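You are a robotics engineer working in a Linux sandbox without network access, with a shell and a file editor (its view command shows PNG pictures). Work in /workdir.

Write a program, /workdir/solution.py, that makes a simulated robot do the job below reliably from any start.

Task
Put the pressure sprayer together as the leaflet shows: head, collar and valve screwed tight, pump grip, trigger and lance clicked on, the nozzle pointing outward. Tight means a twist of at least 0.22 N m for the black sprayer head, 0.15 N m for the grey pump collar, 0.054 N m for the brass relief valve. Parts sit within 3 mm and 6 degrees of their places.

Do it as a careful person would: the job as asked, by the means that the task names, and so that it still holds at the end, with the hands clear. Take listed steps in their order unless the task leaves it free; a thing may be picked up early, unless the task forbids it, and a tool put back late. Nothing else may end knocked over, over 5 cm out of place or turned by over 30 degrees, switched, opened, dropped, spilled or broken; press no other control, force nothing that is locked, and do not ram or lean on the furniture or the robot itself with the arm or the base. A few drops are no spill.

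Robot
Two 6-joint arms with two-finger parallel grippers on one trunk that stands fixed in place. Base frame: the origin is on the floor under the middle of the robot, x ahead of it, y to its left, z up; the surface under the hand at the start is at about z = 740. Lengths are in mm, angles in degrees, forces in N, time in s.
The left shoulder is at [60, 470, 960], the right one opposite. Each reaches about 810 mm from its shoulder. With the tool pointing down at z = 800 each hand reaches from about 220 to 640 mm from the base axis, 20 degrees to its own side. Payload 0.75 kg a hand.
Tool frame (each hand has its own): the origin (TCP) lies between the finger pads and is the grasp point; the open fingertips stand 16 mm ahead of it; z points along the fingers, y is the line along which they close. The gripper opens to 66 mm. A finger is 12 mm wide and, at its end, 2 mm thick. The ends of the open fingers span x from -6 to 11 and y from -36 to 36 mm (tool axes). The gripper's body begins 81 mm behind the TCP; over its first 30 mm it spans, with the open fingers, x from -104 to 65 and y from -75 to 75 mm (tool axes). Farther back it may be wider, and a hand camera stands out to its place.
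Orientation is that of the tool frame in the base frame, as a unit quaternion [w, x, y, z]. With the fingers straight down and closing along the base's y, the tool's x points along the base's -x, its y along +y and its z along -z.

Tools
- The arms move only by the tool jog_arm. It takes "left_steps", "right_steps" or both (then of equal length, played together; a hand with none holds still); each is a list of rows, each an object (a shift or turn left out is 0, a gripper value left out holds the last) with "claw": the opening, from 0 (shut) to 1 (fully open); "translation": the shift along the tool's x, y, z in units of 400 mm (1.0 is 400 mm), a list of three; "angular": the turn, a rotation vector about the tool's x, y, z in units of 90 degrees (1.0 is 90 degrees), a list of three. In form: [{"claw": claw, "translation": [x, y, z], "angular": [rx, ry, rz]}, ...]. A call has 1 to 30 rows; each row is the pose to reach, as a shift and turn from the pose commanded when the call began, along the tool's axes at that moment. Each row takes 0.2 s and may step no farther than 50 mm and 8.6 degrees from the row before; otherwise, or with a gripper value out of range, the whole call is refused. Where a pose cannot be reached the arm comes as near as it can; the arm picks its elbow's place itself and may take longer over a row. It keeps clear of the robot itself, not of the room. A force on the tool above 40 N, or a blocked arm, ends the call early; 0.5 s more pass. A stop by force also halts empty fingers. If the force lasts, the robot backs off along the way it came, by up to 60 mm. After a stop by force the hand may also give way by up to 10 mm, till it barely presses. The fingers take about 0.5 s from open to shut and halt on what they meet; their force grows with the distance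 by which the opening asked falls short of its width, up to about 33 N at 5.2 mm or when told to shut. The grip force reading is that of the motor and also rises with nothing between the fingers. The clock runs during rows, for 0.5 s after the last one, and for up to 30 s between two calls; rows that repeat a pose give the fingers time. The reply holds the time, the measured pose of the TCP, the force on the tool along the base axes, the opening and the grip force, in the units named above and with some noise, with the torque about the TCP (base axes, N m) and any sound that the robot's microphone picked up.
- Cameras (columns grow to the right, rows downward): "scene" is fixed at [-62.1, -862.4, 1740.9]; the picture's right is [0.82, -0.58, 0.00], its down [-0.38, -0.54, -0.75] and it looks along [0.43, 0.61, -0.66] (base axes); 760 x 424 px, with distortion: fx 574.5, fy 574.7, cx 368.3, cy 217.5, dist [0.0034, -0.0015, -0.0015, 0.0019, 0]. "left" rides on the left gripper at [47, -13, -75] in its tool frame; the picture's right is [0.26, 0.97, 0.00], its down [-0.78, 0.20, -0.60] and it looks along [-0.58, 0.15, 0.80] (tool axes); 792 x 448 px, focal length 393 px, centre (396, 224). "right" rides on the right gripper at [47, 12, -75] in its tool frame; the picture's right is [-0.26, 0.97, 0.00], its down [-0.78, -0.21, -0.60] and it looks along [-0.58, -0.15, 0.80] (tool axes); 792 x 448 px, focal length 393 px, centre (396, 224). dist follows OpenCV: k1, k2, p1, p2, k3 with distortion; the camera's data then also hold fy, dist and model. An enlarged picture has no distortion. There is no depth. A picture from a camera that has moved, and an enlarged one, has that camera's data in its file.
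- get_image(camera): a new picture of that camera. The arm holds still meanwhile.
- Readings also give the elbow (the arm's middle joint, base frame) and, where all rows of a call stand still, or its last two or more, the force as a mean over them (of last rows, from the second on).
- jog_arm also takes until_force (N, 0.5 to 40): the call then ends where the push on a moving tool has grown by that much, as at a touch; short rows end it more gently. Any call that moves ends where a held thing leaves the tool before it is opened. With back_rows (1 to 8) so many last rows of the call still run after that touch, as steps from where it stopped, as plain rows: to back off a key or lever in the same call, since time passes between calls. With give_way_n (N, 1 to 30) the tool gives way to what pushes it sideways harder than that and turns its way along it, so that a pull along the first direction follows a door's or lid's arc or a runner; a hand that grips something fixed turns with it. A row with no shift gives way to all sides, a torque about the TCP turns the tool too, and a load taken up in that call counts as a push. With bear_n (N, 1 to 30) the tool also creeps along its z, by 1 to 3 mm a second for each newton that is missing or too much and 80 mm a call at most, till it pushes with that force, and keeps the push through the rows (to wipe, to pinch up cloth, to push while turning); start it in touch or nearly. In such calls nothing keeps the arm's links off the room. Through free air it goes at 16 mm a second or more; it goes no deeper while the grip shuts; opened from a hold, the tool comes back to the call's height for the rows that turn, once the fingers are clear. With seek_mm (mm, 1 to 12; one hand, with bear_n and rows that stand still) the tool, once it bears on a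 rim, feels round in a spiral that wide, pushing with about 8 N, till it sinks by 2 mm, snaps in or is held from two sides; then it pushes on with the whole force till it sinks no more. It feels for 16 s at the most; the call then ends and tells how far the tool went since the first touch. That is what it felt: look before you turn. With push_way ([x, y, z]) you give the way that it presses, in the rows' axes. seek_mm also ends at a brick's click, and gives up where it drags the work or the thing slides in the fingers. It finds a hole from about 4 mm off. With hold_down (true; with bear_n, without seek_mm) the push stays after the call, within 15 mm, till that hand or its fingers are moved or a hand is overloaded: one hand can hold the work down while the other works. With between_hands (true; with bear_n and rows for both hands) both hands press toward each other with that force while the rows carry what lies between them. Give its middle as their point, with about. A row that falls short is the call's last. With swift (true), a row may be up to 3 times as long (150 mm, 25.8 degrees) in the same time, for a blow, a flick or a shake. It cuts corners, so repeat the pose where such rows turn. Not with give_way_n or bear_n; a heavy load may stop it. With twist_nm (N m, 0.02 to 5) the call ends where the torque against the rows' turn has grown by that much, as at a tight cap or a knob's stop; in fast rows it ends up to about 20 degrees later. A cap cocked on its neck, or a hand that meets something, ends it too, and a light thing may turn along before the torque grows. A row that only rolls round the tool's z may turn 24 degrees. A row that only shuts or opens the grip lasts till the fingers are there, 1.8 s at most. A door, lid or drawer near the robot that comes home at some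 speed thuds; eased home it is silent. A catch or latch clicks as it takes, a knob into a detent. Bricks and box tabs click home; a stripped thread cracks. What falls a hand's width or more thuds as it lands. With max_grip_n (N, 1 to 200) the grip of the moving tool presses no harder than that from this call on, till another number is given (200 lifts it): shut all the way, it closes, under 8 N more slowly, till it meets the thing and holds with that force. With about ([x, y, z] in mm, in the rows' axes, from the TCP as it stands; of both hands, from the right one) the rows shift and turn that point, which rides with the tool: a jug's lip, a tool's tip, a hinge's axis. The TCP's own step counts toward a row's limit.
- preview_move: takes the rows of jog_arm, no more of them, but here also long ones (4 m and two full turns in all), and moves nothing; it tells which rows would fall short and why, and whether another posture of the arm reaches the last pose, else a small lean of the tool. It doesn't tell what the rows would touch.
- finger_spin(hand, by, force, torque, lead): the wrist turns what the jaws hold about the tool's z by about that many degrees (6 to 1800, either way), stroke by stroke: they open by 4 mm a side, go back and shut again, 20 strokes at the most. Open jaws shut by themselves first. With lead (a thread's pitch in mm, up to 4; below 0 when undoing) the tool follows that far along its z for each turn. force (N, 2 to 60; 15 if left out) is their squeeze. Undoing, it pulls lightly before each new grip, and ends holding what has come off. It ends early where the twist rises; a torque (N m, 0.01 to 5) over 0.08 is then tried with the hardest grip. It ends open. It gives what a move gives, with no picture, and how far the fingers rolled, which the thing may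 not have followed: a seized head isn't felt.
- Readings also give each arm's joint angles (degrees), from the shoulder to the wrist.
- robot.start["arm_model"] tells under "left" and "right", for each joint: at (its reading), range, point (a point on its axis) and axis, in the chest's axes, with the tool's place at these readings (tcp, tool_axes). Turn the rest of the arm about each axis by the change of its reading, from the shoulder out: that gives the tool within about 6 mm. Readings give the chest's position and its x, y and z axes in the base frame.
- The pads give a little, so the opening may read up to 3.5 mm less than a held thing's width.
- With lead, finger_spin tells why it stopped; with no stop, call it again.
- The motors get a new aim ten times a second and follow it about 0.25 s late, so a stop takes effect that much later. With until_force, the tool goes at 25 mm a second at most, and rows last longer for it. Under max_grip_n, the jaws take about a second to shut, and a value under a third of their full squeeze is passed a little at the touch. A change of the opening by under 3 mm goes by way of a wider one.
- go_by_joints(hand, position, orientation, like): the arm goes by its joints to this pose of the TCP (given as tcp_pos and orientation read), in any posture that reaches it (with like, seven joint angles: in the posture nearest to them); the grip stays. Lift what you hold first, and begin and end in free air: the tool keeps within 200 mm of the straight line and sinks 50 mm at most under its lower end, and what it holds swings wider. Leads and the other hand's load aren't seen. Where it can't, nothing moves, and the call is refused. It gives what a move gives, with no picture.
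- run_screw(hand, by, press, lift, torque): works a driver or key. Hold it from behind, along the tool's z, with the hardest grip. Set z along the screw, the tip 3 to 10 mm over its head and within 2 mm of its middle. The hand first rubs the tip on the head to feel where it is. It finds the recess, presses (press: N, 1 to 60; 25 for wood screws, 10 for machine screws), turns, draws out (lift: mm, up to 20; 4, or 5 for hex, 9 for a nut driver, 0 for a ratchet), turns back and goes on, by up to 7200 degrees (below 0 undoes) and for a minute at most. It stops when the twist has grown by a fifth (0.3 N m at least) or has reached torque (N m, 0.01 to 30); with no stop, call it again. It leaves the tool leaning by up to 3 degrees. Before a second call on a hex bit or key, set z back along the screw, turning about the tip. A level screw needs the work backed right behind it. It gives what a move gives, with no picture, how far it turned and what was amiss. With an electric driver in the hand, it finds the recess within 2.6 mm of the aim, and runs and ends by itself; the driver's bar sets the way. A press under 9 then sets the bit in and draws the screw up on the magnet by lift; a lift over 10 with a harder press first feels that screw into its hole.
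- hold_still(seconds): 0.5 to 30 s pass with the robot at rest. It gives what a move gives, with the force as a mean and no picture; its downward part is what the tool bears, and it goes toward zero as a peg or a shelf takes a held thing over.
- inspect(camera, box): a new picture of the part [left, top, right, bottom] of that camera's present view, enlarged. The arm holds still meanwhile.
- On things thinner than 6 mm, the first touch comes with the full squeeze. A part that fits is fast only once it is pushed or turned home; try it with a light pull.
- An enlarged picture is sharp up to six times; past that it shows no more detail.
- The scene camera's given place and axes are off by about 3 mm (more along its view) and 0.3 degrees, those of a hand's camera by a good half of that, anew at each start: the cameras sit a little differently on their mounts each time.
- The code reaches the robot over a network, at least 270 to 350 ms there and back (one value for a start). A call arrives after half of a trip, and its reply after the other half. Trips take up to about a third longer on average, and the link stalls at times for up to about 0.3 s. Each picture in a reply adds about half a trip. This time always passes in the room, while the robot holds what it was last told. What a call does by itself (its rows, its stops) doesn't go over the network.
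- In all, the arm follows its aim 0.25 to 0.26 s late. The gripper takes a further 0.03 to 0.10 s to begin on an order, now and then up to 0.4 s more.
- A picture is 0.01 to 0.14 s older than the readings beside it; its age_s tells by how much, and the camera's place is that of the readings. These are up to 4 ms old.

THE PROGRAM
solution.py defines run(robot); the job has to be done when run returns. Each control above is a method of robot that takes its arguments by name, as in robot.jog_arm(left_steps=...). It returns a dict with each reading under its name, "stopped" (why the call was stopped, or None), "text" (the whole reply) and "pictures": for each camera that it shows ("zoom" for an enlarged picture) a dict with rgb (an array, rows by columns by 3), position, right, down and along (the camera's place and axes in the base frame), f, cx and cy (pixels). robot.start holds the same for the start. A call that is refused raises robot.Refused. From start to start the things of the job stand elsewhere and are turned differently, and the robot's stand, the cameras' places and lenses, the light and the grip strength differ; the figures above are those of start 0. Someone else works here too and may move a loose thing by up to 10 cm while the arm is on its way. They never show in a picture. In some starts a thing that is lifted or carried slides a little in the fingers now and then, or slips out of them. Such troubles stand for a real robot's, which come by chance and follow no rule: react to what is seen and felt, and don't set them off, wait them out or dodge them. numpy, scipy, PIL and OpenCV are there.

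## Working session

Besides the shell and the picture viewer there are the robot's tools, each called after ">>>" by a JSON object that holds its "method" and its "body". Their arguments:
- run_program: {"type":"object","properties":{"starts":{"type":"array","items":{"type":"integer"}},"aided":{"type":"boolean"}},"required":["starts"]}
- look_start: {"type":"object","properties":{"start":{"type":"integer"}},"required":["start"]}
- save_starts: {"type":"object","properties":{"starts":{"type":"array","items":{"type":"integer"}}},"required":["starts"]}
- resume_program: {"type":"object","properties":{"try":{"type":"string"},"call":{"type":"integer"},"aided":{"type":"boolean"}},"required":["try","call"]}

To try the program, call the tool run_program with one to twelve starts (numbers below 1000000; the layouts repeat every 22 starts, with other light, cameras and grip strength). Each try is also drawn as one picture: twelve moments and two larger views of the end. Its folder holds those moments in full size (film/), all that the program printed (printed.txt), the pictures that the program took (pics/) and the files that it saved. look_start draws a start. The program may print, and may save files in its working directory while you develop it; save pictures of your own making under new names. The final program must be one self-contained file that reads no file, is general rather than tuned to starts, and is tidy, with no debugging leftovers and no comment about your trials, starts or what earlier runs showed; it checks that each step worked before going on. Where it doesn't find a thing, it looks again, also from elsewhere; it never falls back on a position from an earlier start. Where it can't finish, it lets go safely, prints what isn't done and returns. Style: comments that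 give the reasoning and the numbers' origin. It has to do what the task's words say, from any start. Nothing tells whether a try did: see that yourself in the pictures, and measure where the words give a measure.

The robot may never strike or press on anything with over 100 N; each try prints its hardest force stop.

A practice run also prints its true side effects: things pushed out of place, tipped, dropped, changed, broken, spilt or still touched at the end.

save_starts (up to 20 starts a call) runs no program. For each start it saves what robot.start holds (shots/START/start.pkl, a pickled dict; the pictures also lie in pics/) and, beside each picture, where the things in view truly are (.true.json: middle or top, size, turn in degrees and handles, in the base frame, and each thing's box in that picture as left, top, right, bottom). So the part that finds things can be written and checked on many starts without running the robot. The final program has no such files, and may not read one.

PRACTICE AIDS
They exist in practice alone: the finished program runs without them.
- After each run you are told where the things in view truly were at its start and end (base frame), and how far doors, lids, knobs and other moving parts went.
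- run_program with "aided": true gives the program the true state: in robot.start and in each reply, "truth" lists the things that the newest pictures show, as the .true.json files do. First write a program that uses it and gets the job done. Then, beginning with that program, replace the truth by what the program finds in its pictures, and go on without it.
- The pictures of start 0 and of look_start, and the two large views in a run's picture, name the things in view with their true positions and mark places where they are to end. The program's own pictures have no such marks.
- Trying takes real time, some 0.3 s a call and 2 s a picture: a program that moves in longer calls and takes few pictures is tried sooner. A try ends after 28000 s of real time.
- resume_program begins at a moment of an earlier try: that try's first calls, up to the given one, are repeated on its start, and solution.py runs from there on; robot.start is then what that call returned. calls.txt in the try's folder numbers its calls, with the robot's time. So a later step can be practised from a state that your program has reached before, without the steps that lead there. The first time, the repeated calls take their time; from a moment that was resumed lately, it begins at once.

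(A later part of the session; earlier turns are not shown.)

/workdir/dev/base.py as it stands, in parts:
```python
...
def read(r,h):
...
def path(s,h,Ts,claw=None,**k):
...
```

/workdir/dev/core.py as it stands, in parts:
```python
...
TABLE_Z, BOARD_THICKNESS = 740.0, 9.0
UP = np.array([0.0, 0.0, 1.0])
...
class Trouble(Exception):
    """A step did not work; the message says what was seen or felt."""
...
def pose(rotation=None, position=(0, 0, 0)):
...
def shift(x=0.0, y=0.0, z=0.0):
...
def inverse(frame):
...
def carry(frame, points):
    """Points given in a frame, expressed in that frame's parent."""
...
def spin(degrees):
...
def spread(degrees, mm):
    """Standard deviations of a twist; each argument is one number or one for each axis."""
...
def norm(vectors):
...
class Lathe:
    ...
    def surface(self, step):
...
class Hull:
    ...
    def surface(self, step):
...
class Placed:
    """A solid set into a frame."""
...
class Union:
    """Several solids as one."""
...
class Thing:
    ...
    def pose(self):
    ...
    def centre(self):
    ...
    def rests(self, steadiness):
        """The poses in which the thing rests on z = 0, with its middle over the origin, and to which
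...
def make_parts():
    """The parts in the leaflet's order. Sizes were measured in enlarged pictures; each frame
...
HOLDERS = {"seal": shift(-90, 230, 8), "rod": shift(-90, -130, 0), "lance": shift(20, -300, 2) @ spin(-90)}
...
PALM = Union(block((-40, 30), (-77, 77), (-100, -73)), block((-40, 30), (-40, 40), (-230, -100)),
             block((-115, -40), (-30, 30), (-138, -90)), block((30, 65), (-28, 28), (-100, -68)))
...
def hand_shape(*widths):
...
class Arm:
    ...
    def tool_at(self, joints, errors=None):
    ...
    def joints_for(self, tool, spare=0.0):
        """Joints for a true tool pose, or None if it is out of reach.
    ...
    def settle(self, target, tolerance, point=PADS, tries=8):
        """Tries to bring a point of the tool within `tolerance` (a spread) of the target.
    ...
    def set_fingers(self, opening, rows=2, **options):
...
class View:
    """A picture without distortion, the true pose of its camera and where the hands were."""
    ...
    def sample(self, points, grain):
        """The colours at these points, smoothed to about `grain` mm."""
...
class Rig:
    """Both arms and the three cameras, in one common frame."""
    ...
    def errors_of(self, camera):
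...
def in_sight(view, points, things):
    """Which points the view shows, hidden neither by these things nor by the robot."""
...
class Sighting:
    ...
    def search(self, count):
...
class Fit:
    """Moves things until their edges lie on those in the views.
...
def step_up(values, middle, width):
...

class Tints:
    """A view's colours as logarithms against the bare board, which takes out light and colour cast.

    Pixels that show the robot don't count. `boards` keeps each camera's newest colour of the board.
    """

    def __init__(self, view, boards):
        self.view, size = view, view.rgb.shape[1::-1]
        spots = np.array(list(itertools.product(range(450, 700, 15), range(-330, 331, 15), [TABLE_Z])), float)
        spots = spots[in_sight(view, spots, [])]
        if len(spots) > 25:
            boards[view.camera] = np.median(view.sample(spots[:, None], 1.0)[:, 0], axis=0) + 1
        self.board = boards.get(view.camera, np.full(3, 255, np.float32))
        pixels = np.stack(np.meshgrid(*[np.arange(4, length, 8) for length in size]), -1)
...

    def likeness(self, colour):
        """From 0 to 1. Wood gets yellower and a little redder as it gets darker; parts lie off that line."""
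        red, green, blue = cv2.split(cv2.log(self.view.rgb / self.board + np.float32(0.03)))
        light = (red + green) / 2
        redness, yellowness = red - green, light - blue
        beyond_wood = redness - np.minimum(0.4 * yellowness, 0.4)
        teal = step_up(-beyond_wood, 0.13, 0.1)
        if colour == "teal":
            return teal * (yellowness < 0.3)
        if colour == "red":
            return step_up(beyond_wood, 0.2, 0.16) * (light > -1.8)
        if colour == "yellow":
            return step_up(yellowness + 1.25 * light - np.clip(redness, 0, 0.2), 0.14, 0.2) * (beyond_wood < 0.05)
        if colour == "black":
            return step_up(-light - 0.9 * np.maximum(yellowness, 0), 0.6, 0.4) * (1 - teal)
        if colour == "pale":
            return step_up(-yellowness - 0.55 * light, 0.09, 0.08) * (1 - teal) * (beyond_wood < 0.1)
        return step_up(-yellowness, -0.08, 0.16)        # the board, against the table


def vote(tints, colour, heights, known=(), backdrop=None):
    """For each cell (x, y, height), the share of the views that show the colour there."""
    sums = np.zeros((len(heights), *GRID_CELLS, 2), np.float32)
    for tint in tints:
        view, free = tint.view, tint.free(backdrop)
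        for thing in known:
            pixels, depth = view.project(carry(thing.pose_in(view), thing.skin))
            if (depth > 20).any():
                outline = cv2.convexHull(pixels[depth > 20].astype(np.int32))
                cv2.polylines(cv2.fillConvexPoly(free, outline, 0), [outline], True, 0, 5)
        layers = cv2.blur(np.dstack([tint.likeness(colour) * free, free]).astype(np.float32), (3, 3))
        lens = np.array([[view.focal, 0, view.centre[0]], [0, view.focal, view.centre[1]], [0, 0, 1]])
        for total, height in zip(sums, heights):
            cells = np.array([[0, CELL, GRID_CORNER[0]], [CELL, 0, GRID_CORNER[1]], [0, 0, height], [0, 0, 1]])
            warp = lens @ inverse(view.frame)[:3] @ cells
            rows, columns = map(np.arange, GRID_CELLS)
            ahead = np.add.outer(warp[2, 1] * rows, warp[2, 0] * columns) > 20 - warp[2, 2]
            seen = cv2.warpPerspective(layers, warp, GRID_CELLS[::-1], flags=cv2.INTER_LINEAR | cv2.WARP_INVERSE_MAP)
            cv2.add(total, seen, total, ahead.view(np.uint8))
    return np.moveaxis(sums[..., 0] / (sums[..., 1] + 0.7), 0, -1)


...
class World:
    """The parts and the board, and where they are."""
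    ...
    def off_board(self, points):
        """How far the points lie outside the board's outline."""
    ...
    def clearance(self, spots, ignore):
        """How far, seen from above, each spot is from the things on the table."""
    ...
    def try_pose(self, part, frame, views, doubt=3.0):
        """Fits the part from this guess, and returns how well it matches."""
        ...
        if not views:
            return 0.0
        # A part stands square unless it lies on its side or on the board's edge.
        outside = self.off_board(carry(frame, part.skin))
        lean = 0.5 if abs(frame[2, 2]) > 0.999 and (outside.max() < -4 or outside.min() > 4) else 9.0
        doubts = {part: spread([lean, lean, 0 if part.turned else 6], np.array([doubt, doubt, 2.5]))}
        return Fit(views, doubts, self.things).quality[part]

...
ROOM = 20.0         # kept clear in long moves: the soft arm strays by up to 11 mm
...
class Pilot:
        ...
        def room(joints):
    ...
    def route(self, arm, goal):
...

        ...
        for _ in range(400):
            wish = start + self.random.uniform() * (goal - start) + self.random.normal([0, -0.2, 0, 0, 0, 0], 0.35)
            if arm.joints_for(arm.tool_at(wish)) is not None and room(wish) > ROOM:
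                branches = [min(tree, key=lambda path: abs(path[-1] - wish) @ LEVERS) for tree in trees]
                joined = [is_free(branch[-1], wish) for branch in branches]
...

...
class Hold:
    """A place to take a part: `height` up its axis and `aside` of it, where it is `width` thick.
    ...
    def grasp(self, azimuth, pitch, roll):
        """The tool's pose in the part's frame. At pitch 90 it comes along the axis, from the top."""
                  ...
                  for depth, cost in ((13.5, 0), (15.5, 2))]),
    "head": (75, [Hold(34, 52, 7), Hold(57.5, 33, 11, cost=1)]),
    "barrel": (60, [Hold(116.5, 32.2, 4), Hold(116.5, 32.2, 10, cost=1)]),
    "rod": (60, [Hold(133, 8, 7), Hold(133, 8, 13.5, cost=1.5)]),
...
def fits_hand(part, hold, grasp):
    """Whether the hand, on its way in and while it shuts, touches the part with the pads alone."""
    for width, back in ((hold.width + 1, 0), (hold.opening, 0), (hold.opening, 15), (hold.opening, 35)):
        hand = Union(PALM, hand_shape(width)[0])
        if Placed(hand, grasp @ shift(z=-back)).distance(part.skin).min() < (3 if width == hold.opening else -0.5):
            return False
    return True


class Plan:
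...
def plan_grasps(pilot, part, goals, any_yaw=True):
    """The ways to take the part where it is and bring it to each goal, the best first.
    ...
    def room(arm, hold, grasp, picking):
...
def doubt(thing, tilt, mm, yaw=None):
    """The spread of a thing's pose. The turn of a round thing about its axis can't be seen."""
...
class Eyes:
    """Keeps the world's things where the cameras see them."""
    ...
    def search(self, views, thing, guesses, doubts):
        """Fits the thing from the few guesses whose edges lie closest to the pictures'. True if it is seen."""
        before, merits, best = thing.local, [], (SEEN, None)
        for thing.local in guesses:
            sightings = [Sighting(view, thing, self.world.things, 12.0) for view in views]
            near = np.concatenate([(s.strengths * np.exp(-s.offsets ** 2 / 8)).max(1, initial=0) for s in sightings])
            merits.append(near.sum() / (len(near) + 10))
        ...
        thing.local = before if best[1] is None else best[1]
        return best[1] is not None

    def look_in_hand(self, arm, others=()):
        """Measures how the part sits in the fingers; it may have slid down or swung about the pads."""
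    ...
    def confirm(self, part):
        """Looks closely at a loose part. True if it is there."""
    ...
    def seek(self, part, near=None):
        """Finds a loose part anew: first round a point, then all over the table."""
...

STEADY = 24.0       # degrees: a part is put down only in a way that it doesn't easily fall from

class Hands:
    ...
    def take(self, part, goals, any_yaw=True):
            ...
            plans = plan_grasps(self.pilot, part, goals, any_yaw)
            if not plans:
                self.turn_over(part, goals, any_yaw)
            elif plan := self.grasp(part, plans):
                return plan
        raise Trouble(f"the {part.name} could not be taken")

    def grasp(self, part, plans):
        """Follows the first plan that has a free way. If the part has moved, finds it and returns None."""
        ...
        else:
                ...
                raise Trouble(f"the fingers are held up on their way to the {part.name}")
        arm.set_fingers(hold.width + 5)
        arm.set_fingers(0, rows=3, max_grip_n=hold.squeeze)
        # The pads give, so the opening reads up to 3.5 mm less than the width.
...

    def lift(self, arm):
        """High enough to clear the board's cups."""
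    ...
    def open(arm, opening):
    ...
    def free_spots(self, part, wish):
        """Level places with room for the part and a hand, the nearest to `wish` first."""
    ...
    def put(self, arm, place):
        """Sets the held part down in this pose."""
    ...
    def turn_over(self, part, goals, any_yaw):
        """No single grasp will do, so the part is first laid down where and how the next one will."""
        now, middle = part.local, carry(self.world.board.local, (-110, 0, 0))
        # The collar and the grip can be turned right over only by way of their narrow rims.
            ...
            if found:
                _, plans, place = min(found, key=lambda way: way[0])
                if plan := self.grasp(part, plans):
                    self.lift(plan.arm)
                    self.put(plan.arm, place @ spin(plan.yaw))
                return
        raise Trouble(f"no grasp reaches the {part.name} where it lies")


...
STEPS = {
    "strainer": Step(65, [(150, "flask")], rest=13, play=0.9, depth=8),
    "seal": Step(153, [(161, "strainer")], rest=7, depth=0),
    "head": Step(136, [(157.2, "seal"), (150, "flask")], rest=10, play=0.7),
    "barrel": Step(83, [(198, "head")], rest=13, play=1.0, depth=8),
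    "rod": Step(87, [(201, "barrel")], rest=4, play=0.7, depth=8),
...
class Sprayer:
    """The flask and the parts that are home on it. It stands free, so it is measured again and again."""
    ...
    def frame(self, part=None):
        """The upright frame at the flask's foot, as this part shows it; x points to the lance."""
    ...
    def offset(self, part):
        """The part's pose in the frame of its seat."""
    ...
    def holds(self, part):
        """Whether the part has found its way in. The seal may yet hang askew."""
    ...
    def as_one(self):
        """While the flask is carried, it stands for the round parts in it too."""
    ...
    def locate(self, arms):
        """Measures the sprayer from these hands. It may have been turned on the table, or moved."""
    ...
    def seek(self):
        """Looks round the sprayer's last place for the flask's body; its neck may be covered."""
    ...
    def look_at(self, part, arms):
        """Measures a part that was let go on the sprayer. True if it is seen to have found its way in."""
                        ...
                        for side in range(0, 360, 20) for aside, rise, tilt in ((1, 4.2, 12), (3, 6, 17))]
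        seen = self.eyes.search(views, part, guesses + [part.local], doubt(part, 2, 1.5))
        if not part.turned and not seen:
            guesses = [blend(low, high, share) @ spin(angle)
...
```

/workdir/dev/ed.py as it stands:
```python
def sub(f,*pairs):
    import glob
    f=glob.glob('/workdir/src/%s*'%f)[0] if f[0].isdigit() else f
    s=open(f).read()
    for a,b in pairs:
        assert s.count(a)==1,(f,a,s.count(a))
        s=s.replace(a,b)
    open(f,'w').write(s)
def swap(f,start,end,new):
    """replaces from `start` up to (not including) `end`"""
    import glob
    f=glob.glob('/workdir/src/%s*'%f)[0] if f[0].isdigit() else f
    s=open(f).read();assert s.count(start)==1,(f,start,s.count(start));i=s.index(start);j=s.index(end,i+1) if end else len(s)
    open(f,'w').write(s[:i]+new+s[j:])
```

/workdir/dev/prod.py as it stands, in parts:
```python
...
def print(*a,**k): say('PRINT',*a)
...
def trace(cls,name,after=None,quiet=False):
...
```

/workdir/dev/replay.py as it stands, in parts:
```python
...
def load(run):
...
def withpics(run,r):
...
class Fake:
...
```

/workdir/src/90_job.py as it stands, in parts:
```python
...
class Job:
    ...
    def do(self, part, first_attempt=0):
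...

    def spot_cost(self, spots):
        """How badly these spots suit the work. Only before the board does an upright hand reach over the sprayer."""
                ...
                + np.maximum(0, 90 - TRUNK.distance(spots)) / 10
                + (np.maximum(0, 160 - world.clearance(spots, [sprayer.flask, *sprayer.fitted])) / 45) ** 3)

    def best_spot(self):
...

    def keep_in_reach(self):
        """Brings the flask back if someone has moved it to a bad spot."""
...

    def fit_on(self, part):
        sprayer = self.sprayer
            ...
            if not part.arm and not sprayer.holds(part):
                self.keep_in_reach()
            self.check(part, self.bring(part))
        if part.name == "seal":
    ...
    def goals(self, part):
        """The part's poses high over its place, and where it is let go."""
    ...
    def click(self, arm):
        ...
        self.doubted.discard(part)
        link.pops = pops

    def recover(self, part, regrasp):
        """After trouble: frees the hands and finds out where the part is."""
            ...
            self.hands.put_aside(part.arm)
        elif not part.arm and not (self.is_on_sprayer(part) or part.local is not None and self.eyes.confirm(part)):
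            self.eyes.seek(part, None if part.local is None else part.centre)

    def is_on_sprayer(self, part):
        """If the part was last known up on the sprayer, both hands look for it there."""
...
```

View /workdir/v/m.png

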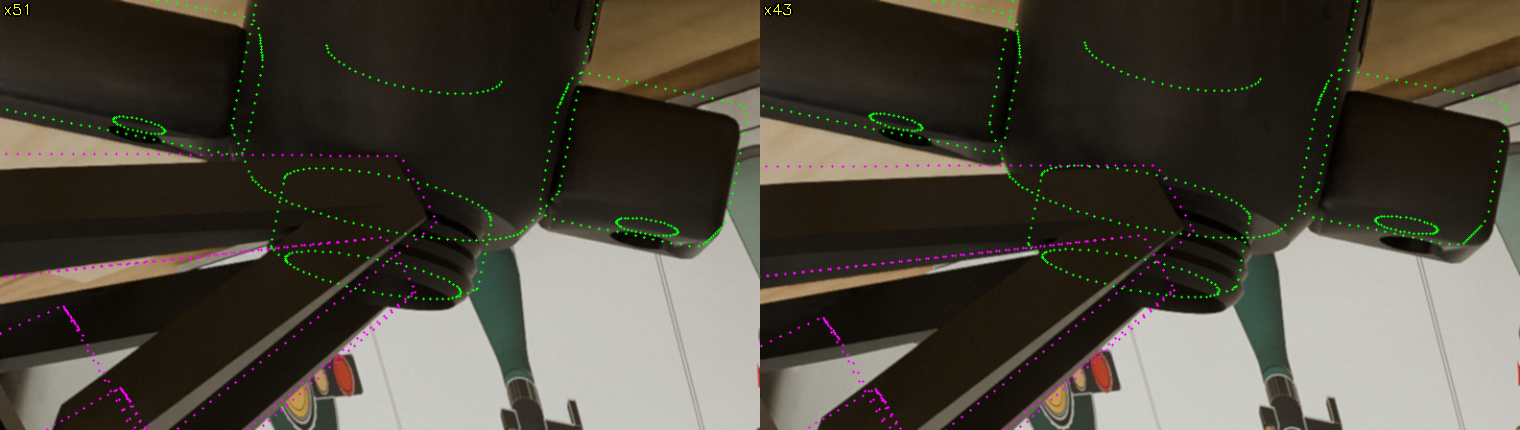

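```bash
cd /workdir && sed -n '/^class Fit/,$p' src/50_fitting.py; sed -n '/^def in_sight/,/^class Sighting/p' src/50_fitting.py; sed -n '/^class View/,/^class Rig/p' src/40_camera.py; cat > /tmp/a.py <<'EOF'
import re,glob,numpy as np,collections
D=collections.defaultdict(list)
for f in glob.glob('runs/0[34][0-9]*/out.txt'):
    if int(f[5:8])<39:continue
    for m in re.finditer(r'\n   (\w+) \[\s*(\S+)\s+(\S+)\s+([\d.]+)\s*\] t(\d+) true \[\S+ \S+ ([\d.]+)\] y\S+ t(\d+)',open(f).read()):
        if m[7]=='0':D[m[1]].append(float(m[4])-float(m[6]))
for k,v in D.items():print(k,len(v),np.percentile(v,[0,10,50,90,100]).round(1))
EOF
./py /tmp/a.py
```

```text
class Fit:
    """Moves things until their edges lie on those in the views.

    `doubts` gives for each thing the spread of its twist about its middle, in its own axes.
    The first view's camera is taken as true; the others may shift by their play.
    Afterwards `quality` is each thing's share of matched edge.
    """

    def __init__(self, views, doubts, things):
        self.views, self.movers = [view for view in views if view is not None], list(doubts)
        self.things = [thing for thing in things if thing not in doubts] + self.movers
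        plays = [np.full(3, CAMERA_PLAY[view.camera] if i else 0.01) for i, view in enumerate(self.views)]
        self.spreads = np.concatenate([np.maximum(doubts[thing], 1e-4) for thing in self.movers] + plays)
        self.state, self.random = np.zeros(len(self.spreads)), np.random.default_rng(0)
        self.origins = [thing.local for thing in self.movers], [view.frame for view in self.views]
        reach = max(2.5 * norm(doubts[thing] * np.repeat([thing.radius / 2, 1], 3)) / 1.7 for thing in self.movers)
        reach = min(reach, 16.0) + 1.5
        try:
            while reach > 1.6:
                self.improve(reach, tries=48)
                reach /= 2
            self.improve(1.2, tries=1)
            self.sightings = self.look(1.2)
        finally:
            for view, frame in zip(self.views, self.origins[1]):
                view.frame = frame
        self.quality = {}
        for thing in self.movers:
            own = [s for s in self.sightings if s.thing is thing]
            self.quality[thing] = sum(s.matches() @ s.weights for s in own) / (sum(s.weights.sum() for s in own) + 5)

    def look(self, reach):
        return [Sighting(view, thing, self.things, reach) for view in self.views for thing in self.movers]

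    def improve(self, reach, tries):
        """Robust least squares from several random beginnings at once; the best end is kept."""
        sightings, blocks = self.look(reach), []
        for s in sightings:
            blocks.append(np.zeros((len(s.points), len(self.state))))
            thing, view = 6 * self.movers.index(s.thing), 6 * len(self.movers) + 3 * self.views.index(s.view)
            blocks[-1][:, thing:thing + 6], blocks[-1][:, view:view + 3] = s.slopes, -s.normals
        slopes = np.vstack(blocks)
        offsets = np.vstack([s.offsets for s in sightings]).T[:, None].astype(np.float32)
        strengths = np.vstack([s.strengths * s.weights[:, None] for s in sightings]).T[:, None].astype(np.float32)
        finest = np.concatenate([np.full(len(s.points), max(0.25, 0.7 * s.grain)) for s in sightings])
        prior = self.spreads ** -2.0
        steps = self.random.normal(size=(tries, len(prior))) * self.spreads * 1.3
        steps[0] = 0
        steps /= np.maximum(1, np.sqrt(((steps @ slopes.T) ** 2).sum(1) / (len(slopes) + 1)) * 2.5 / reach)[:, None]
        for width in np.geomspace(reach / 3, max(reach / 12, 0.25), 8):
            variance = (np.maximum(width, finest) ** 2).astype(np.float32)
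            misses = offsets - (steps @ slopes.T).astype(np.float32)
            likely = strengths * np.exp(np.maximum(-misses ** 2 / (2 * variance), -30))
            total = likely.sum(0) + 0.15                # the chance that the true edge isn't seen
            trust = 0.15 / variance / total             # neighbouring points err together
            pull = (trust * (likely * misses).sum(0)) @ slopes - prior * (self.state + steps)
            curvature = (slopes.T * (trust * likely.sum(0))[:, None]) @ slopes + np.diag(prior)
            steps = steps + 1.3 * np.linalg.solve(curvature, pull[..., None])[..., 0]
        merit = 0.15 * np.log(likely.max(0, initial=0) + 0.15).sum(1) - (self.state + steps) ** 2 @ prior / 2
        self.state = self.state + steps[merit.argmax()]
        twists, shifts = np.split(self.state, [6 * len(self.movers)])
        for thing, origin, twist in zip(self.movers, self.origins[0], twists.reshape(-1, 6)):
            thing.local = origin @ shift(*thing.middle) @ twist_pose(twist) @ shift(*-thing.middle)
        for view, origin, offset in zip(self.views, self.origins[1], shifts.reshape(-1, 3)):
            view.frame = shift(*offset) @ origin


def in_sight(view, points, things):
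    """Which points the view shows, hidden neither by these things nor by the robot."""
    eye = view.frame[:3, 3]
    pixels, depth = view.project(points)
    seen = view.shows(pixels, 2) & (depth > 15)
    if not seen.any():
        return seen
    rays = points - eye
    for thing in things:
        if thing.local is not None:
            frame = thing.pose_in(view)
            towards = carry(frame, thing.middle) - eye
            share = np.clip(rays @ towards / (rays ** 2).sum(1), 0, 1)
            near = seen & (norm(share[:, None] * rays - towards) < thing.radius + 1)
            if near.any():
                seen[near] = ~Placed(thing.shape, frame).hides(points[near], eye)
    if seen.any():
        seen[seen] = ~view.robot.hides(points[seen], eye, margin=0.8)
    return seen


class Sighting:
class View:
    """A picture without distortion, the true pose of its camera and where the hands were."""

    def __init__(self, rig, camera, picture):
        self.camera, self.rgb = camera, np.ascontiguousarray(picture["rgb"], np.uint8)
        self.focal, self.centre = picture["f"], np.array([picture["cx"], picture["cy"]]) - 0.5
        if "dist" in picture:
            lens, ideal = (np.array([[self.focal, 0, self.centre[0]], [0, fy, self.centre[1]], [0, 0, 1]])
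                           for fy in (picture["fy"], self.focal))
            self.rgb = cv2.undistort(self.rgb, lens, np.array(picture["dist"], float), None, ideal)
        self.given = camera_frame(picture)
        self.joints = {side: arm.picture_joints(picture) if side == camera else arm.joints
                       for side, arm in rig.arms.items()}
        self.widths = {side: arm.width for side, arm in rig.arms.items()}
        self.place(rig)

    def place(self, rig):
        self.frame = rig.camera_pose(self, rig.errors_of(self.camera))
        self.tools = {side: arm.tool_at(self.joints[side]) for side, arm in rig.arms.items()}
        self.robot = Union(*[(arm.fingers if side == self.camera else arm.body)(self.joints[side], self.widths[side])
                             for side, arm in rig.arms.items()])

    def project(self, points):
        """Pixels and depths of points in the base frame."""
        local = (np.asarray(points, float) - self.frame[:3, 3]) @ self.frame[:3, :3]
        depth = np.maximum(local[..., 2], 1e-3)
        return local[..., :2] / depth[..., None] * self.focal + self.centre, depth

    def rays(self, pixels):
        flat = (np.atleast_2d(pixels) - self.centre) / self.focal
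        return unit(np.c_[flat, np.ones(len(flat))]) @ self.frame[:3, :3].T

    def shows(self, pixels, border=0):
        size = np.array(self.rgb.shape[1::-1]) - 1
        return np.all((pixels >= border) & (pixels <= size - border), axis=-1)

    def sample(self, points, grain):
        """The colours at these points, smoothed to about `grain` mm."""
        pixels, depth = self.project(points)
        pixels = np.clip(pixels, 0, np.array(self.rgb.shape[1::-1]) - 1).reshape(len(points), -1, 2)
        blur = 0.6 * max(1.0, grain * self.focal / np.median(depth))
        low = np.maximum(pixels.min(axis=(0, 1)) - 3 * blur - 1, 0).astype(int)
        high = (pixels.max(axis=(0, 1)) + 3 * blur + 2).astype(int)
        patch = cv2.GaussianBlur(self.rgb[low[1]:high[1], low[0]:high[0]].astype(np.float32), (0, 0), blur)
        return cv2.remap(patch, (pixels - low).astype(np.float32), None, cv2.INTER_LINEAR).reshape(points.shape)


class Rig:
flask 28 [-5.5 -4.8 -1.   0.4  1.4]
strainer 35 [-1.5 -0.6  0.7  1.4  2.1]
seal 36 [-1.2 -0.7 -0.2  0.5  0.6]
head 35 [-2.5 -1.7 -0.6  0.   0.6]
barrel 36 [-2.3 -1.4 -0.4  0.2  1. ]
rod 36 [-2.2 -1.7 -1.  -0.6 -0.1]
collar 24 [-1.6 -1.  -0.6  0.1  0.4]
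grip 35 [-2.3 -1.4 -0.8 -0.2  0.5]
valve 36 [0.  0.9 1.7 2.4 2.6]
trigger 36 [-1.2 -0.9  0.1  0.8  1.5]
lance 36 [-2.8 -2.  -1.1 -0.2 -0.2]
```

```bash
cd /workdir && cat > /tmp/e1.py <<'EOF'
from ed import *
sub('55',('''    def likeness(self, colour):
        """From 0 to 1. Wood gets yellower and a little redder as it gets darker; parts lie off that line."""
        red, green, blue = cv2.split(cv2.log(self.view.rgb / self.board + np.float32(0.03)))
        light = (red + green) / 2
        redness, yellowness = red - green, light - blue
        beyond_wood = redness - np.minimum(0.4 * yellowness, 0.4)
        teal = step_up(-beyond_wood, 0.13, 0.1)
        if colour == "teal":
            return teal * (yellowness < 0.3)
        if colour == "red":
            return step_up(beyond_wood, 0.2, 0.16) * (light > -1.8)
        if colour == "yellow":
            return step_up(yellowness + 1.25 * light - np.clip(redness, 0, 0.2), 0.14, 0.2) * (beyond_wood < 0.05)
        if colour == "black":
            return step_up(-light - 0.9 * np.maximum(yellowness, 0), 0.6, 0.4) * (1 - teal)
        if colour == "pale":
            return step_up(-yellowness - 0.55 * light, 0.09, 0.08) * (1 - teal) * (beyond_wood < 0.1)
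        return step_up(-yellowness, -0.08, 0.16)        # the board, against the table

''',''),
('''class Tints:
    """A view's colours as logarithms against the bare board, which takes out light and colour cast.

    Pixels that show the robot don't count. `boards` keeps each camera's newest colour of the board.
    """
''','''def likeness(rgb, board, colour):
    """From 0 to 1 for each pixel. Colours count as logarithms against the bare board's, which takes out light
    and colour cast. Wood gets yellower and a little redder as it gets darker; parts lie off that line."""
    red, green, blue = cv2.split(cv2.log(rgb / board + np.float32(0.03)))
    light = (red + green) / 2
    redness, yellowness = red - green, light - blue
    beyond_wood = redness - np.minimum(0.4 * yellowness, 0.4)
    teal = step_up(-beyond_wood, 0.13, 0.1)
    if colour == "teal":
        return teal * (yellowness < 0.3)
    if colour == "red":
        return step_up(beyond_wood, 0.2, 0.16) * (light > -1.8)
    if colour == "yellow":
        return step_up(yellowness + 1.25 * light - np.clip(redness, 0, 0.2), 0.14, 0.2) * (beyond_wood < 0.05)
    if colour == "black":
        return step_up(-light - 0.9 * np.maximum(yellowness, 0), 0.6, 0.4) * (1 - teal)
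    if colour == "pale":
        return step_up(-yellowness - 0.55 * light, 0.09, 0.08) * (1 - teal) * (beyond_wood < 0.1)
    return step_up(-yellowness, -0.08, 0.16)        # the board, against the table


class Tints:
    """A wide view, the board's colour in it, and which of its pixels count: not those that show the robot.

    `boards` keeps each camera's newest colour of the board.
    """
'''),
('''np.dstack([tint.likeness(colour) * free, free]).astype(np.float32)''','''np.dstack([likeness(view.rgb, tint.board, colour) * free, free]).astype(np.float32)'''),
('''        # A part stands square unless it lies on its side or on the board's edge.
        outside = self.off_board(carry(frame, part.skin))
        lean = 0.5 if abs(frame[2, 2]) > 0.999 and (outside.max() < -4 or outside.min() > 4) else 9.0
        doubts = {part: spread([lean, lean, 0 if part.turned else 6], np.array([doubt, doubt, 2.5]))}
''','''        # A part stands square, and at a known height, unless it lies on its side or on the board's edge.
        outside = self.off_board(carry(frame, part.skin))
        square = abs(frame[2, 2]) > 0.999 and (outside.max() < -4 or outside.min() > 4)
        lean, height = (0.5, 0.3) if square else (9.0, 2.5)
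        doubts = {part: spread([lean, lean, 0 if part.turned else 6], np.array([doubt, doubt, height]))}
'''))
EOF
./py /tmp/e1.py; ./build; cat > dev/t_colour.py <<'EOF'
from replay import *
import collections,os
names=[p.name for p in make_parts()];POS=collections.defaultdict(list);NEG=collections.defaultdict(list);W=World()
def share(V,p,boards):
    out=[]
    for v in V:
        P=carry(p.pose,p.shape.surface(2.5));P=P[in_sight(v,P,W.things)]
        if len(P):out.append(likeness(v.sample(P[:,None],0.3),boards[v.camera],p.colour).ravel())
    return np.concatenate(out).mean() if out else -1
for run in sorted(sum((glob.glob('runs/%s*'%t) for t in sys.argv[1:]),[])):
    L=load(run)
    for a,b in zip(names[:-1],names[1:]):
        if not os.path.exists(run+'/cp_%s.pkl'%b):continue
        S=pickle.load(open(run+'/cp_%s.pkl'%b,'rb'));rig=Rig(Fake(pickle.load(open(S['start'],'rb'))))
        for c,e in S['err'].items():rig.errors_of(c)[:]=e
        for t in [*W.parts.values(),*W.fixtures.values()]:t.local=S['things'][t.name]
        idx=[i for i in range(S['n']+1) if L[i][0]=='inspect'][-2:];V=[]
        for i in idx:
            rig.link.readings=next(L[j][2] for j in range(i,0,-1) if 'left_tcp_pos' in L[j][2]);V.append(View(rig,L[i][1]['camera'],withpics(run,L[i][2])['pictures']['zoom']))
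        B=S['extra']['boards'];POS[a].append(share(V,W.parts[a],B))
        p=W.parts[b];p.local=W.parts['flask'].local@shift(STEPS[b].aside,0,STEPS[b].seat)
        q=Fit(V,{p:doubt(p,2,1.5)},W.things).quality[p];NEG[b].append((share(V,p,B),q))
for n in names:print(n,'pos',np.percentile(POS[n] or [9],[0,10,50]),'neg colour',np.percentile([x[0] for x in NEG[n]] or [9],[50,90,100]),'neg edges',np.percentile([x[1] for x in NEG[n]] or [9],[50,90,100]))
EOF
(./py dev/t_colour.py 044 > /tmp/o1 & ./py dev/t_colour.py 040 > /tmp/o2; wait); cat /tmp/o1 /tmp/o2
```

```text
flask pos [0.07 0.1  0.19] neg colour [9. 9. 9.] neg edges [9. 9. 9.]
strainer pos [0.83 0.84 0.97] neg colour [0.87 0.94 0.95] neg edges [0.37 0.43 0.45]
seal pos [0.72 0.76 0.77] neg colour [0. 0. 0.] neg edges [0.58 0.69 0.83]
head pos [0.85 0.86 0.89] neg colour [0.1  0.12 0.23] neg edges [0.17 0.21 0.25]
barrel pos [0.08 0.17 0.32] neg colour [0. 0. 0.] neg edges [0.39 0.44 0.46]
rod pos [0.67 0.73 0.93] neg colour [0.2  0.48 0.61] neg edges [0.11 0.23 0.25]
collar pos [0.97 0.97 0.99] neg colour [0.38 0.45 0.46] neg edges [0.26 0.29 0.3 ]
grip pos [0.55 0.75 0.92] neg colour [0.   0.   0.01] neg edges [0.15 0.17 0.19]
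valve pos [0.15 0.25 0.46] neg colour [0.   0.01 0.11] neg edges [0.11 0.17 0.2 ]
trigger pos [0.59 0.72 0.94] neg colour [0. 0. 0.] neg edges [0.18 0.26 0.27]
lance pos [9. 9. 9.] neg colour [-1.  0.  0.] neg edges [0.   0.08 0.16]
flask pos [0.07 0.09 0.18] neg colour [9. 9. 9.] neg edges [9. 9. 9.]
strainer pos [0.85 0.86 0.95] neg colour [0.83 0.94 0.96] neg edges [0.37 0.44 0.46]
seal pos [0.61 0.67 0.78] neg colour [0. 0. 0.] neg edges [0.63 0.66 0.67]
head pos [0.82 0.85 0.89] neg colour [0.11 0.18 0.28] neg edges [0.15 0.19 0.21]
barrel pos [0.06 0.19 0.34] neg colour [0. 0. 0.] neg edges [0.39 0.44 0.52]
rod pos [0.6  0.76 0.89] neg colour [0.37 0.52 0.93] neg edges [0.1  0.14 0.18]
collar pos [0.94 0.95 0.98] neg colour [0.33 0.47 0.57] neg edges [0.27 0.33 0.34]
grip pos [0.75 0.8  0.87] neg colour [0.   0.13 0.16] neg edges [0.14 0.18 0.18]
valve pos [0.2  0.24 0.47] neg colour [0.   0.   0.06] neg edges [0.13 0.2  0.23]
trigger pos [0.64 0.78 0.95] neg colour [0. 0. 0.] neg edges [0.18 0.23 0.29]
lance pos [9. 9. 9.] neg colour [-1. -1.  0.] neg edges [0.   0.   0.06]
```

```bash
cd /workdir && cat > dev/t_false.py <<'EOF'
"""does look_at see a part that is absent?"""
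from replay import *
import collections,os
names=[p.name for p in make_parts()];W=World();R=collections.defaultdict(list)
for run in sorted(sum((glob.glob('runs/%s*'%t) for t in sys.argv[1:]),[])):
    L=load(run)
    for b,nxt in (('strainer','seal'),('seal','head'),('barrel','rod')):
      for cp in (b,nxt):
        if not os.path.exists(run+'/cp_%s.pkl'%cp):continue
        S=pickle.load(open(run+'/cp_%s.pkl'%cp,'rb'));rig=Rig(Fake(pickle.load(open(S['start'],'rb'))))
        for c,e in S['err'].items():rig.errors_of(c)[:]=e
        for t in [*W.parts.values(),*W.fixtures.values()]:t.local=S['things'][t.name]
        idx=[i for i in range(S['n']+1) if L[i][0]=='inspect'][-2:];V=[]
        for i in idx:
            rig.link.readings=next(L[j][2] for j in range(i,0,-1) if 'left_tcp_pos' in L[j][2]);V.append(View(rig,L[i][1]['camera'],withpics(run,L[i][2])['pictures']['zoom']))
        E=Eyes(rig,W,None);E.boards=S['extra']['boards'];E.views=lambda *a:V;sp=Sprayer(W,E);sp.fitted=[W.parts[n] for n in S['extra']['fitted']]
        p=W.parts[b];before=p.local;ok=sp.look_at(p,[])
        if p.local is not before and p.local is not None:R[b,cp==b].append('%s%.1f/%.2f'%('+' if ok else '',sp.offset(p)[2,3],Fit(V,{p:doubt(p,1,.7)},W.things).quality[p]))
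        elif cp!=b:R[b,cp==b].append('MISSED')
for k,v in sorted(R.items()):print(k[0],'absent' if k[1] else 'there',*v)
EOF
(./py dev/t_false.py 044 > /tmp/o1 & ./py dev/t_false.py 040 039 > /tmp/o2; wait); cat /tmp/o1 /tmp/o2
```

```text
barrel there +0.0/0.81 +0.0/0.74 +0.0/0.79 +0.0/0.82 +0.0/0.81 +0.0/0.81 +0.0/0.83 +0.0/0.79 +0.0/0.84 +0.0/0.83
barrel absent +-2.9/0.44 -73.7/0.52 -73.4/0.75 -73.3/0.67 -74.1/0.70 -83.5/0.51 -73.7/0.60
seal there +0.0/0.80 +0.0/0.81 +0.0/0.80 +0.0/0.77 +0.0/0.80 +0.0/0.80 +0.0/0.80 +0.0/0.80 +0.0/0.80 +0.0/0.79 +0.0/0.83
seal absent -4.2/0.58 -136.2/0.77 -4.4/0.65 -4.0/0.62 -4.1/0.61 -136.2/0.72 -3.7/0.55 -3.9/0.69 +-0.7/0.45 -3.9/0.53 +-2.8/0.55 -4.4/0.72
strainer there +0.0/0.66 +0.0/0.65 +0.0/0.64 +0.0/0.71 +0.0/0.67 +0.0/0.62 +0.0/0.62 +0.0/0.73 +0.0/0.75 +0.0/0.65 +0.0/0.64 +0.0/0.69
strainer absent -56.4/0.67 -55.2/0.55 +-1.9/0.44 -64.2/0.53 -56.1/0.50 +0.1/0.43
barrel there +0.0/0.81 +0.0/0.84 +0.0/0.81 +0.0/0.86 +0.0/0.82 +0.0/0.80 +0.0/0.80 +0.0/0.80 +0.0/0.82 +0.0/0.83 +0.0/0.83 +0.0/0.84 +0.0/0.81 +0.0/0.80 +0.0/0.82 +0.0/0.81 +0.0/0.85 +0.0/0.81 +0.0/0.83 +0.0/0.79 +0.0/0.80 +0.0/0.79 +0.0/0.72 +0.0/0.83
barrel absent -74.2/0.42 -74.9/0.63 -82.7/0.72 -74.0/0.57 -73.7/0.58 -74.4/0.79 -73.7/0.61 -74.4/0.60 +-2.9/0.43 -3.3/0.44 -83.3/0.77 -72.5/0.71 -74.3/0.65 -72.7/0.53 +-1.1/0.43 -73.7/0.58 -74.6/0.61
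seal there +0.0/0.77 +0.0/0.84 +0.0/0.80 +0.0/0.80 +0.0/0.76 +0.0/0.79 +0.0/0.79 +0.0/0.79 +0.0/0.80 +0.0/0.85 +0.0/0.83 +0.0/0.82 +0.0/0.82 +0.0/0.72 +0.0/0.79 +0.0/0.83 +0.0/0.80 +0.0/0.78 +0.0/0.79 +0.0/0.81 +0.0/0.75 +0.0/0.76 +0.0/0.75 +0.0/0.85
seal absent -3.8/0.62 -4.4/0.73 -136.0/0.75 -4.8/0.85 -4.3/0.68 -4.2/0.70 -4.0/0.62 -136.5/0.73 -136.3/0.68 -3.8/0.70 +-0.5/0.48 -137.5/0.67 -4.2/0.68 -5.0/0.70 -136.6/0.74 -4.0/0.59 -135.7/0.80 +-0.1/0.45 -4.1/0.53 -4.3/0.61 -136.9/0.70 -136.6/0.71 -136.9/0.60 -4.0/0.61
strainer there +0.0/0.65 +0.0/0.70 +0.0/0.69 +0.0/0.72 +0.0/0.65 +0.0/0.67 +0.0/0.69 +0.0/0.70 +0.0/0.62 +0.0/0.68 +0.0/0.75 +0.0/0.63 +0.0/0.66 +0.0/0.62 +0.0/0.69 +0.0/0.67 +0.0/0.72 +0.0/0.75 +0.0/0.67 +0.0/0.71 +0.0/0.64 +0.0/0.67 +0.0/0.62 +0.0/0.69
strainer absent -64.8/0.50 -55.9/0.68 +-2.5/0.43 -56.9/0.46 -3.1/0.43 -49.2/0.62 +-1.6/0.42 -56.7/0.53 -63.5/0.57 +-0.9/0.46 -56.0/0.58 -55.5/0.60
```

```bash
cd /workdir && cat > /tmp/e1.py <<'EOF'
from ed import *
sub('70',('''        """Fits the thing from the few guesses whose edges lie closest to the pictures'. True if it is seen."""
''','''        """Fits the thing from the few guesses whose edges lie closest to the pictures'.

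        Returns how well it matches, or 0 if it isn't seen.
        """
'''),
('''        return best[1] is not None

''','''        return 0.0 if best[1] is None else best[0]

    def has_colour(self, views, part):
        """Whether the views show the part's colour on a third of what should be seen of it."""
        skin, shares = carry(part.pose, part.skin), [0.0]
        for view in views:
            points = skin[in_sight(view, skin, self.world.things), None]
            if len(points):
                shares += list(likeness(view.sample(points, 0.3), self.boards[view.camera], part.colour).flat)
        return np.mean(shares) > 0.33

'''))
sub('80',('''        seen = self.eyes.search(views, part, guesses + [part.local], doubt(part, 2, 1.5))
''','''        before = part.local
        seen = self.eyes.search(views, part, guesses + [before], doubt(part, 2, 1.5))
        # The rim below can pass for a missing part: for a tube's flange by up to 0.46, and fully for the seal.
        if (part.name in ("strainer", "barrel") and seen < 0.51
                or part.name == "seal" and not self.eyes.has_colour(views, part)):
            part.local, seen = before, 0.0
'''))
sub('65',('''    "head": (75, [Hold(34, 52, 7), Hold(57.5, 33, 11, cost=1)]),
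''','''    "head": (75, [Hold(34, 52, 7), Hold(41, 52, 8, cost=0.5), Hold(60.5, 33, 9, cost=2), Hold(62.5, 33, 9, cost=2.3)]),
'''),
('''    for width, back in ((hold.width + 1, 0), (hold.opening, 0), (hold.opening, 15), (hold.opening, 35)):
        hand = Union(PALM, hand_shape(width)[0])
        if Placed(hand, grasp @ shift(z=-back)).distance(part.skin).min() < (3 if width == hold.opening else -0.5):
            return False
    return True
''','''    skin = carry(inverse(grasp), part.skin)
    for width, back in ((hold.width + 1, 0), (hold.opening, 0), (hold.opening, 15), (hold.opening, 35)):
        if Union(PALM, hand_shape(width)[0]).distance(skin + back * UP).min() < (3 if width == hold.opening else -0.5):
            return False
    # Fingers that brush a wider section squeeze the part away; they may be 2.5 mm off.
    wider = skin[abs(skin[:, 1]) > hold.width / 2 + 1.5]
    return hand_shape(hold.width + 1, hold.opening)[0].distance(wider).min(initial=9) > 2.5 or part.name == "seal"
'''))
sub('75',('''        arm.set_fingers(hold.width + 5)
        arm.set_fingers(0, rows=3''','''        arm.set_fingers(hold.opening)       # a joint may still slip by 2 mm in the next second
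        arm.settle(target, 1.2 * tolerance)
        arm.set_fingers(hold.width + 5)
        arm.set_fingers(0, rows=3'''),
('''            if not plans:
                self.turn_over(part, goals, any_yaw)
            elif plan := self.grasp(part, plans):
                return plan
''','''            if plans and (plan := self.grasp(part, plans)):
                return plan
            if not (plans or self.turn_over(part, goals, any_yaw) or self.make_room(part)):
                raise Trouble(f"no grasp reaches the {part.name} where it lies")
'''),
('''        """No single grasp will do, so the part is first laid down where and how the next one will."""
''','''        """No single grasp will do, so the part is laid down where and how the next will. False if it can't be."""
'''),
('''                _, plans, place = min(found, key=lambda way: way[0])
                if plan := self.grasp(part, plans):
                    self.lift(plan.arm)
                    self.put(plan.arm, place @ spin(plan.yaw))
                return
        raise Trouble(f"no grasp reaches the {part.name} where it lies")
''','''                self.move(part, *min(found, key=lambda way: way[0])[1:])
                return True
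        return False

    def make_room(self, part):
        """Sets the nearest loose part that crowds this one farther off. False if there is none to be taken."""
        def distance(other):
            return norm((carry(other.pose, other.skin) - part.centre)[:, :2]).min() - part.radius

        loose = [other for other in self.world.parts.values() if other is not part and other.name != "flask"
                 and other.local is not None and other.centre[2] < TABLE_Z + 100 and distance(other) < HAND_ROOM]
        for other in sorted(loose, key=lambda other: distance(other) - other.radius + 50 * (other.name in HOLDERS)):
            spots = self.free_spots(other, other.centre)
            for spot in spots[norm(spots - part.centre) > part.radius + other.radius + HAND_ROOM][:12:4]:
                rest = max(other.rests(STEADY / 3), key=lambda rest: np.trace(rest[:3, :3] @ other.pose[:3, :3].T))
                place = shift(*spot) @ rest
                if plans := plan_grasps(self.pilot, other, [shift(z=30) @ place, place], other.turned):
                    self.move(other, plans, place)
                    return True
        return False

    def move(self, part, plans, place):
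        if plan := self.grasp(part, plans):
            self.lift(plan.arm)
            self.put(plan.arm, place @ spin(plan.yaw))
'''),
('''STEADY = 24.0 ''','''HAND_ROOM = 90.0    # the gripper's body reaches 77 mm to each side
STEADY = 24.0 '''))
sub('60',('''            wish = start + self.random.uniform() * (goal - start) + self.random.normal([0, -0.2, 0, 0, 0, 0], 0.35)
            if arm.joints_for(arm.tool_at(wish)) is not None and room(wish) > ROOM:
''','''            between = start + self.random.uniform() * (goal - start)
            tool = arm.tool_at(between + self.random.normal([0, -0.2, 0, 0, 0, 0], 0.35))
            if arm.load:        # it is tilted no more than on the straight way
                tool[:3, :3] = arm.tool_at(between)[:3, :3]
            wish = arm.joints_for(tool)
            if wish is not None and room(wish) > ROOM:
'''))
sub('90',('''    def spot_cost(self, spots):''','''    def spot_cost(self, spots, ignore=()):'''),
('''world.clearance(spots, [sprayer.flask, *sprayer.fitted])) / 45) ** 3)''','''world.clearance(spots, [sprayer.flask, *sprayer.fitted, *ignore])) / 45) ** 3)'''),
('''                self.keep_in_reach()
''','''                self.keep_in_reach(part)
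'''),
('''        link.pops = pops
''','''        link.pops = pops
        self.sprayer.locate([self.rig.other(arm), arm])     # the push slides it by some millimetres
'''),
('''        elif not part.arm and not (self.is_on_sprayer(part) or part.local is not None and self.eyes.confirm(part)):
            self.eyes.seek(part, None if part.local is None else part.centre)
''','''        elif not part.arm and not self.is_on_sprayer(part):
            if part.local is None or part is not sprayer.flask and sprayer.holds(part) or not self.eyes.confirm(part):
                self.eyes.seek(part, None if part.local is None else part.centre)
'''))
swap('90','    def keep_in_reach(self):','    def fit_on(','''    def keep_in_reach(self, part):
        """Takes the open flask to a good spot if someone has moved it to a bad one, or if it blocks this part."""
        sprayer, spots = self.sprayer, np.array([self.sprayer.frame()[:3, 3], self.best_spot()])
        bad, bad_anyway = (self.spot_cost(spots, ignore) @ [1, -1] > 3.5 for ignore in ([], [part]))
        if not bad or sprayer.holds(sprayer.head) or not bad_anyway and plan_grasps(self.pilot, part, self.goals(part)):
            return
        with sprayer.as_one():
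            self.do(sprayer.flask)
        spilt = []
        while sprayer.fitted and not self.is_on_sprayer(sprayer.fitted[-1]):
            spilt.append(sprayer.fitted.pop())
        for each in reversed(spilt):
            self.do(each, first_attempt=1)

''')
EOF
./py /tmp/e1.py; ./build; python3 /tmp/unused.py; sed -n '/    def recover/,/    def is_on_sprayer/p' src/90_job.py
```

```text
hides 284 {'eye'}
surface 287 {'step'}
edges 290 {'eye'}
2811 120 0 0
    def recover(self, part, regrasp):
        """After trouble: frees the hands and finds out where the part is."""
        sprayer = self.sprayer
        self.rig.link.call("hold_still", seconds=1.5)       # what fell comes to rest
        for arm in self.rig.arms.values():
            arm.relax()
            if arm.load and arm.width < 1.0:
                part.local, part.arm, arm.load = part.pose, None, None
            if not arm.load:
                Hands.open(arm, max(arm.opening, arm.width + 9))
                if not self.pilot.is_clear(arm):
                    self.pilot.back_off(arm)
            elif part is not sprayer.flask and sprayer.holds(part):
                self.hands.release(arm)
            elif self.pilot.gauge(arm, alone=True)(arm.joints) < 15:
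                self.hands.lift(arm)
            arm.go(arm.joints - SAG)
        if part.arm and part is not sprayer.flask:
            self.pilot.watch(self.rig.other(part.arm), sprayer.outline(), 330, ignore=[sprayer.flask, *sprayer.fitted])
            sprayer.locate([self.rig.other(part.arm), part.arm])
        if part.arm and regrasp:
            self.hands.put_aside(part.arm)
        elif not part.arm and not self.is_on_sprayer(part):
            if part.local is None or part is not sprayer.flask and sprayer.holds(part) or not self.eyes.confirm(part):
                self.eyes.seek(part, None if part.local is None else part.centre)

    def is_on_sprayer(self, part):
```

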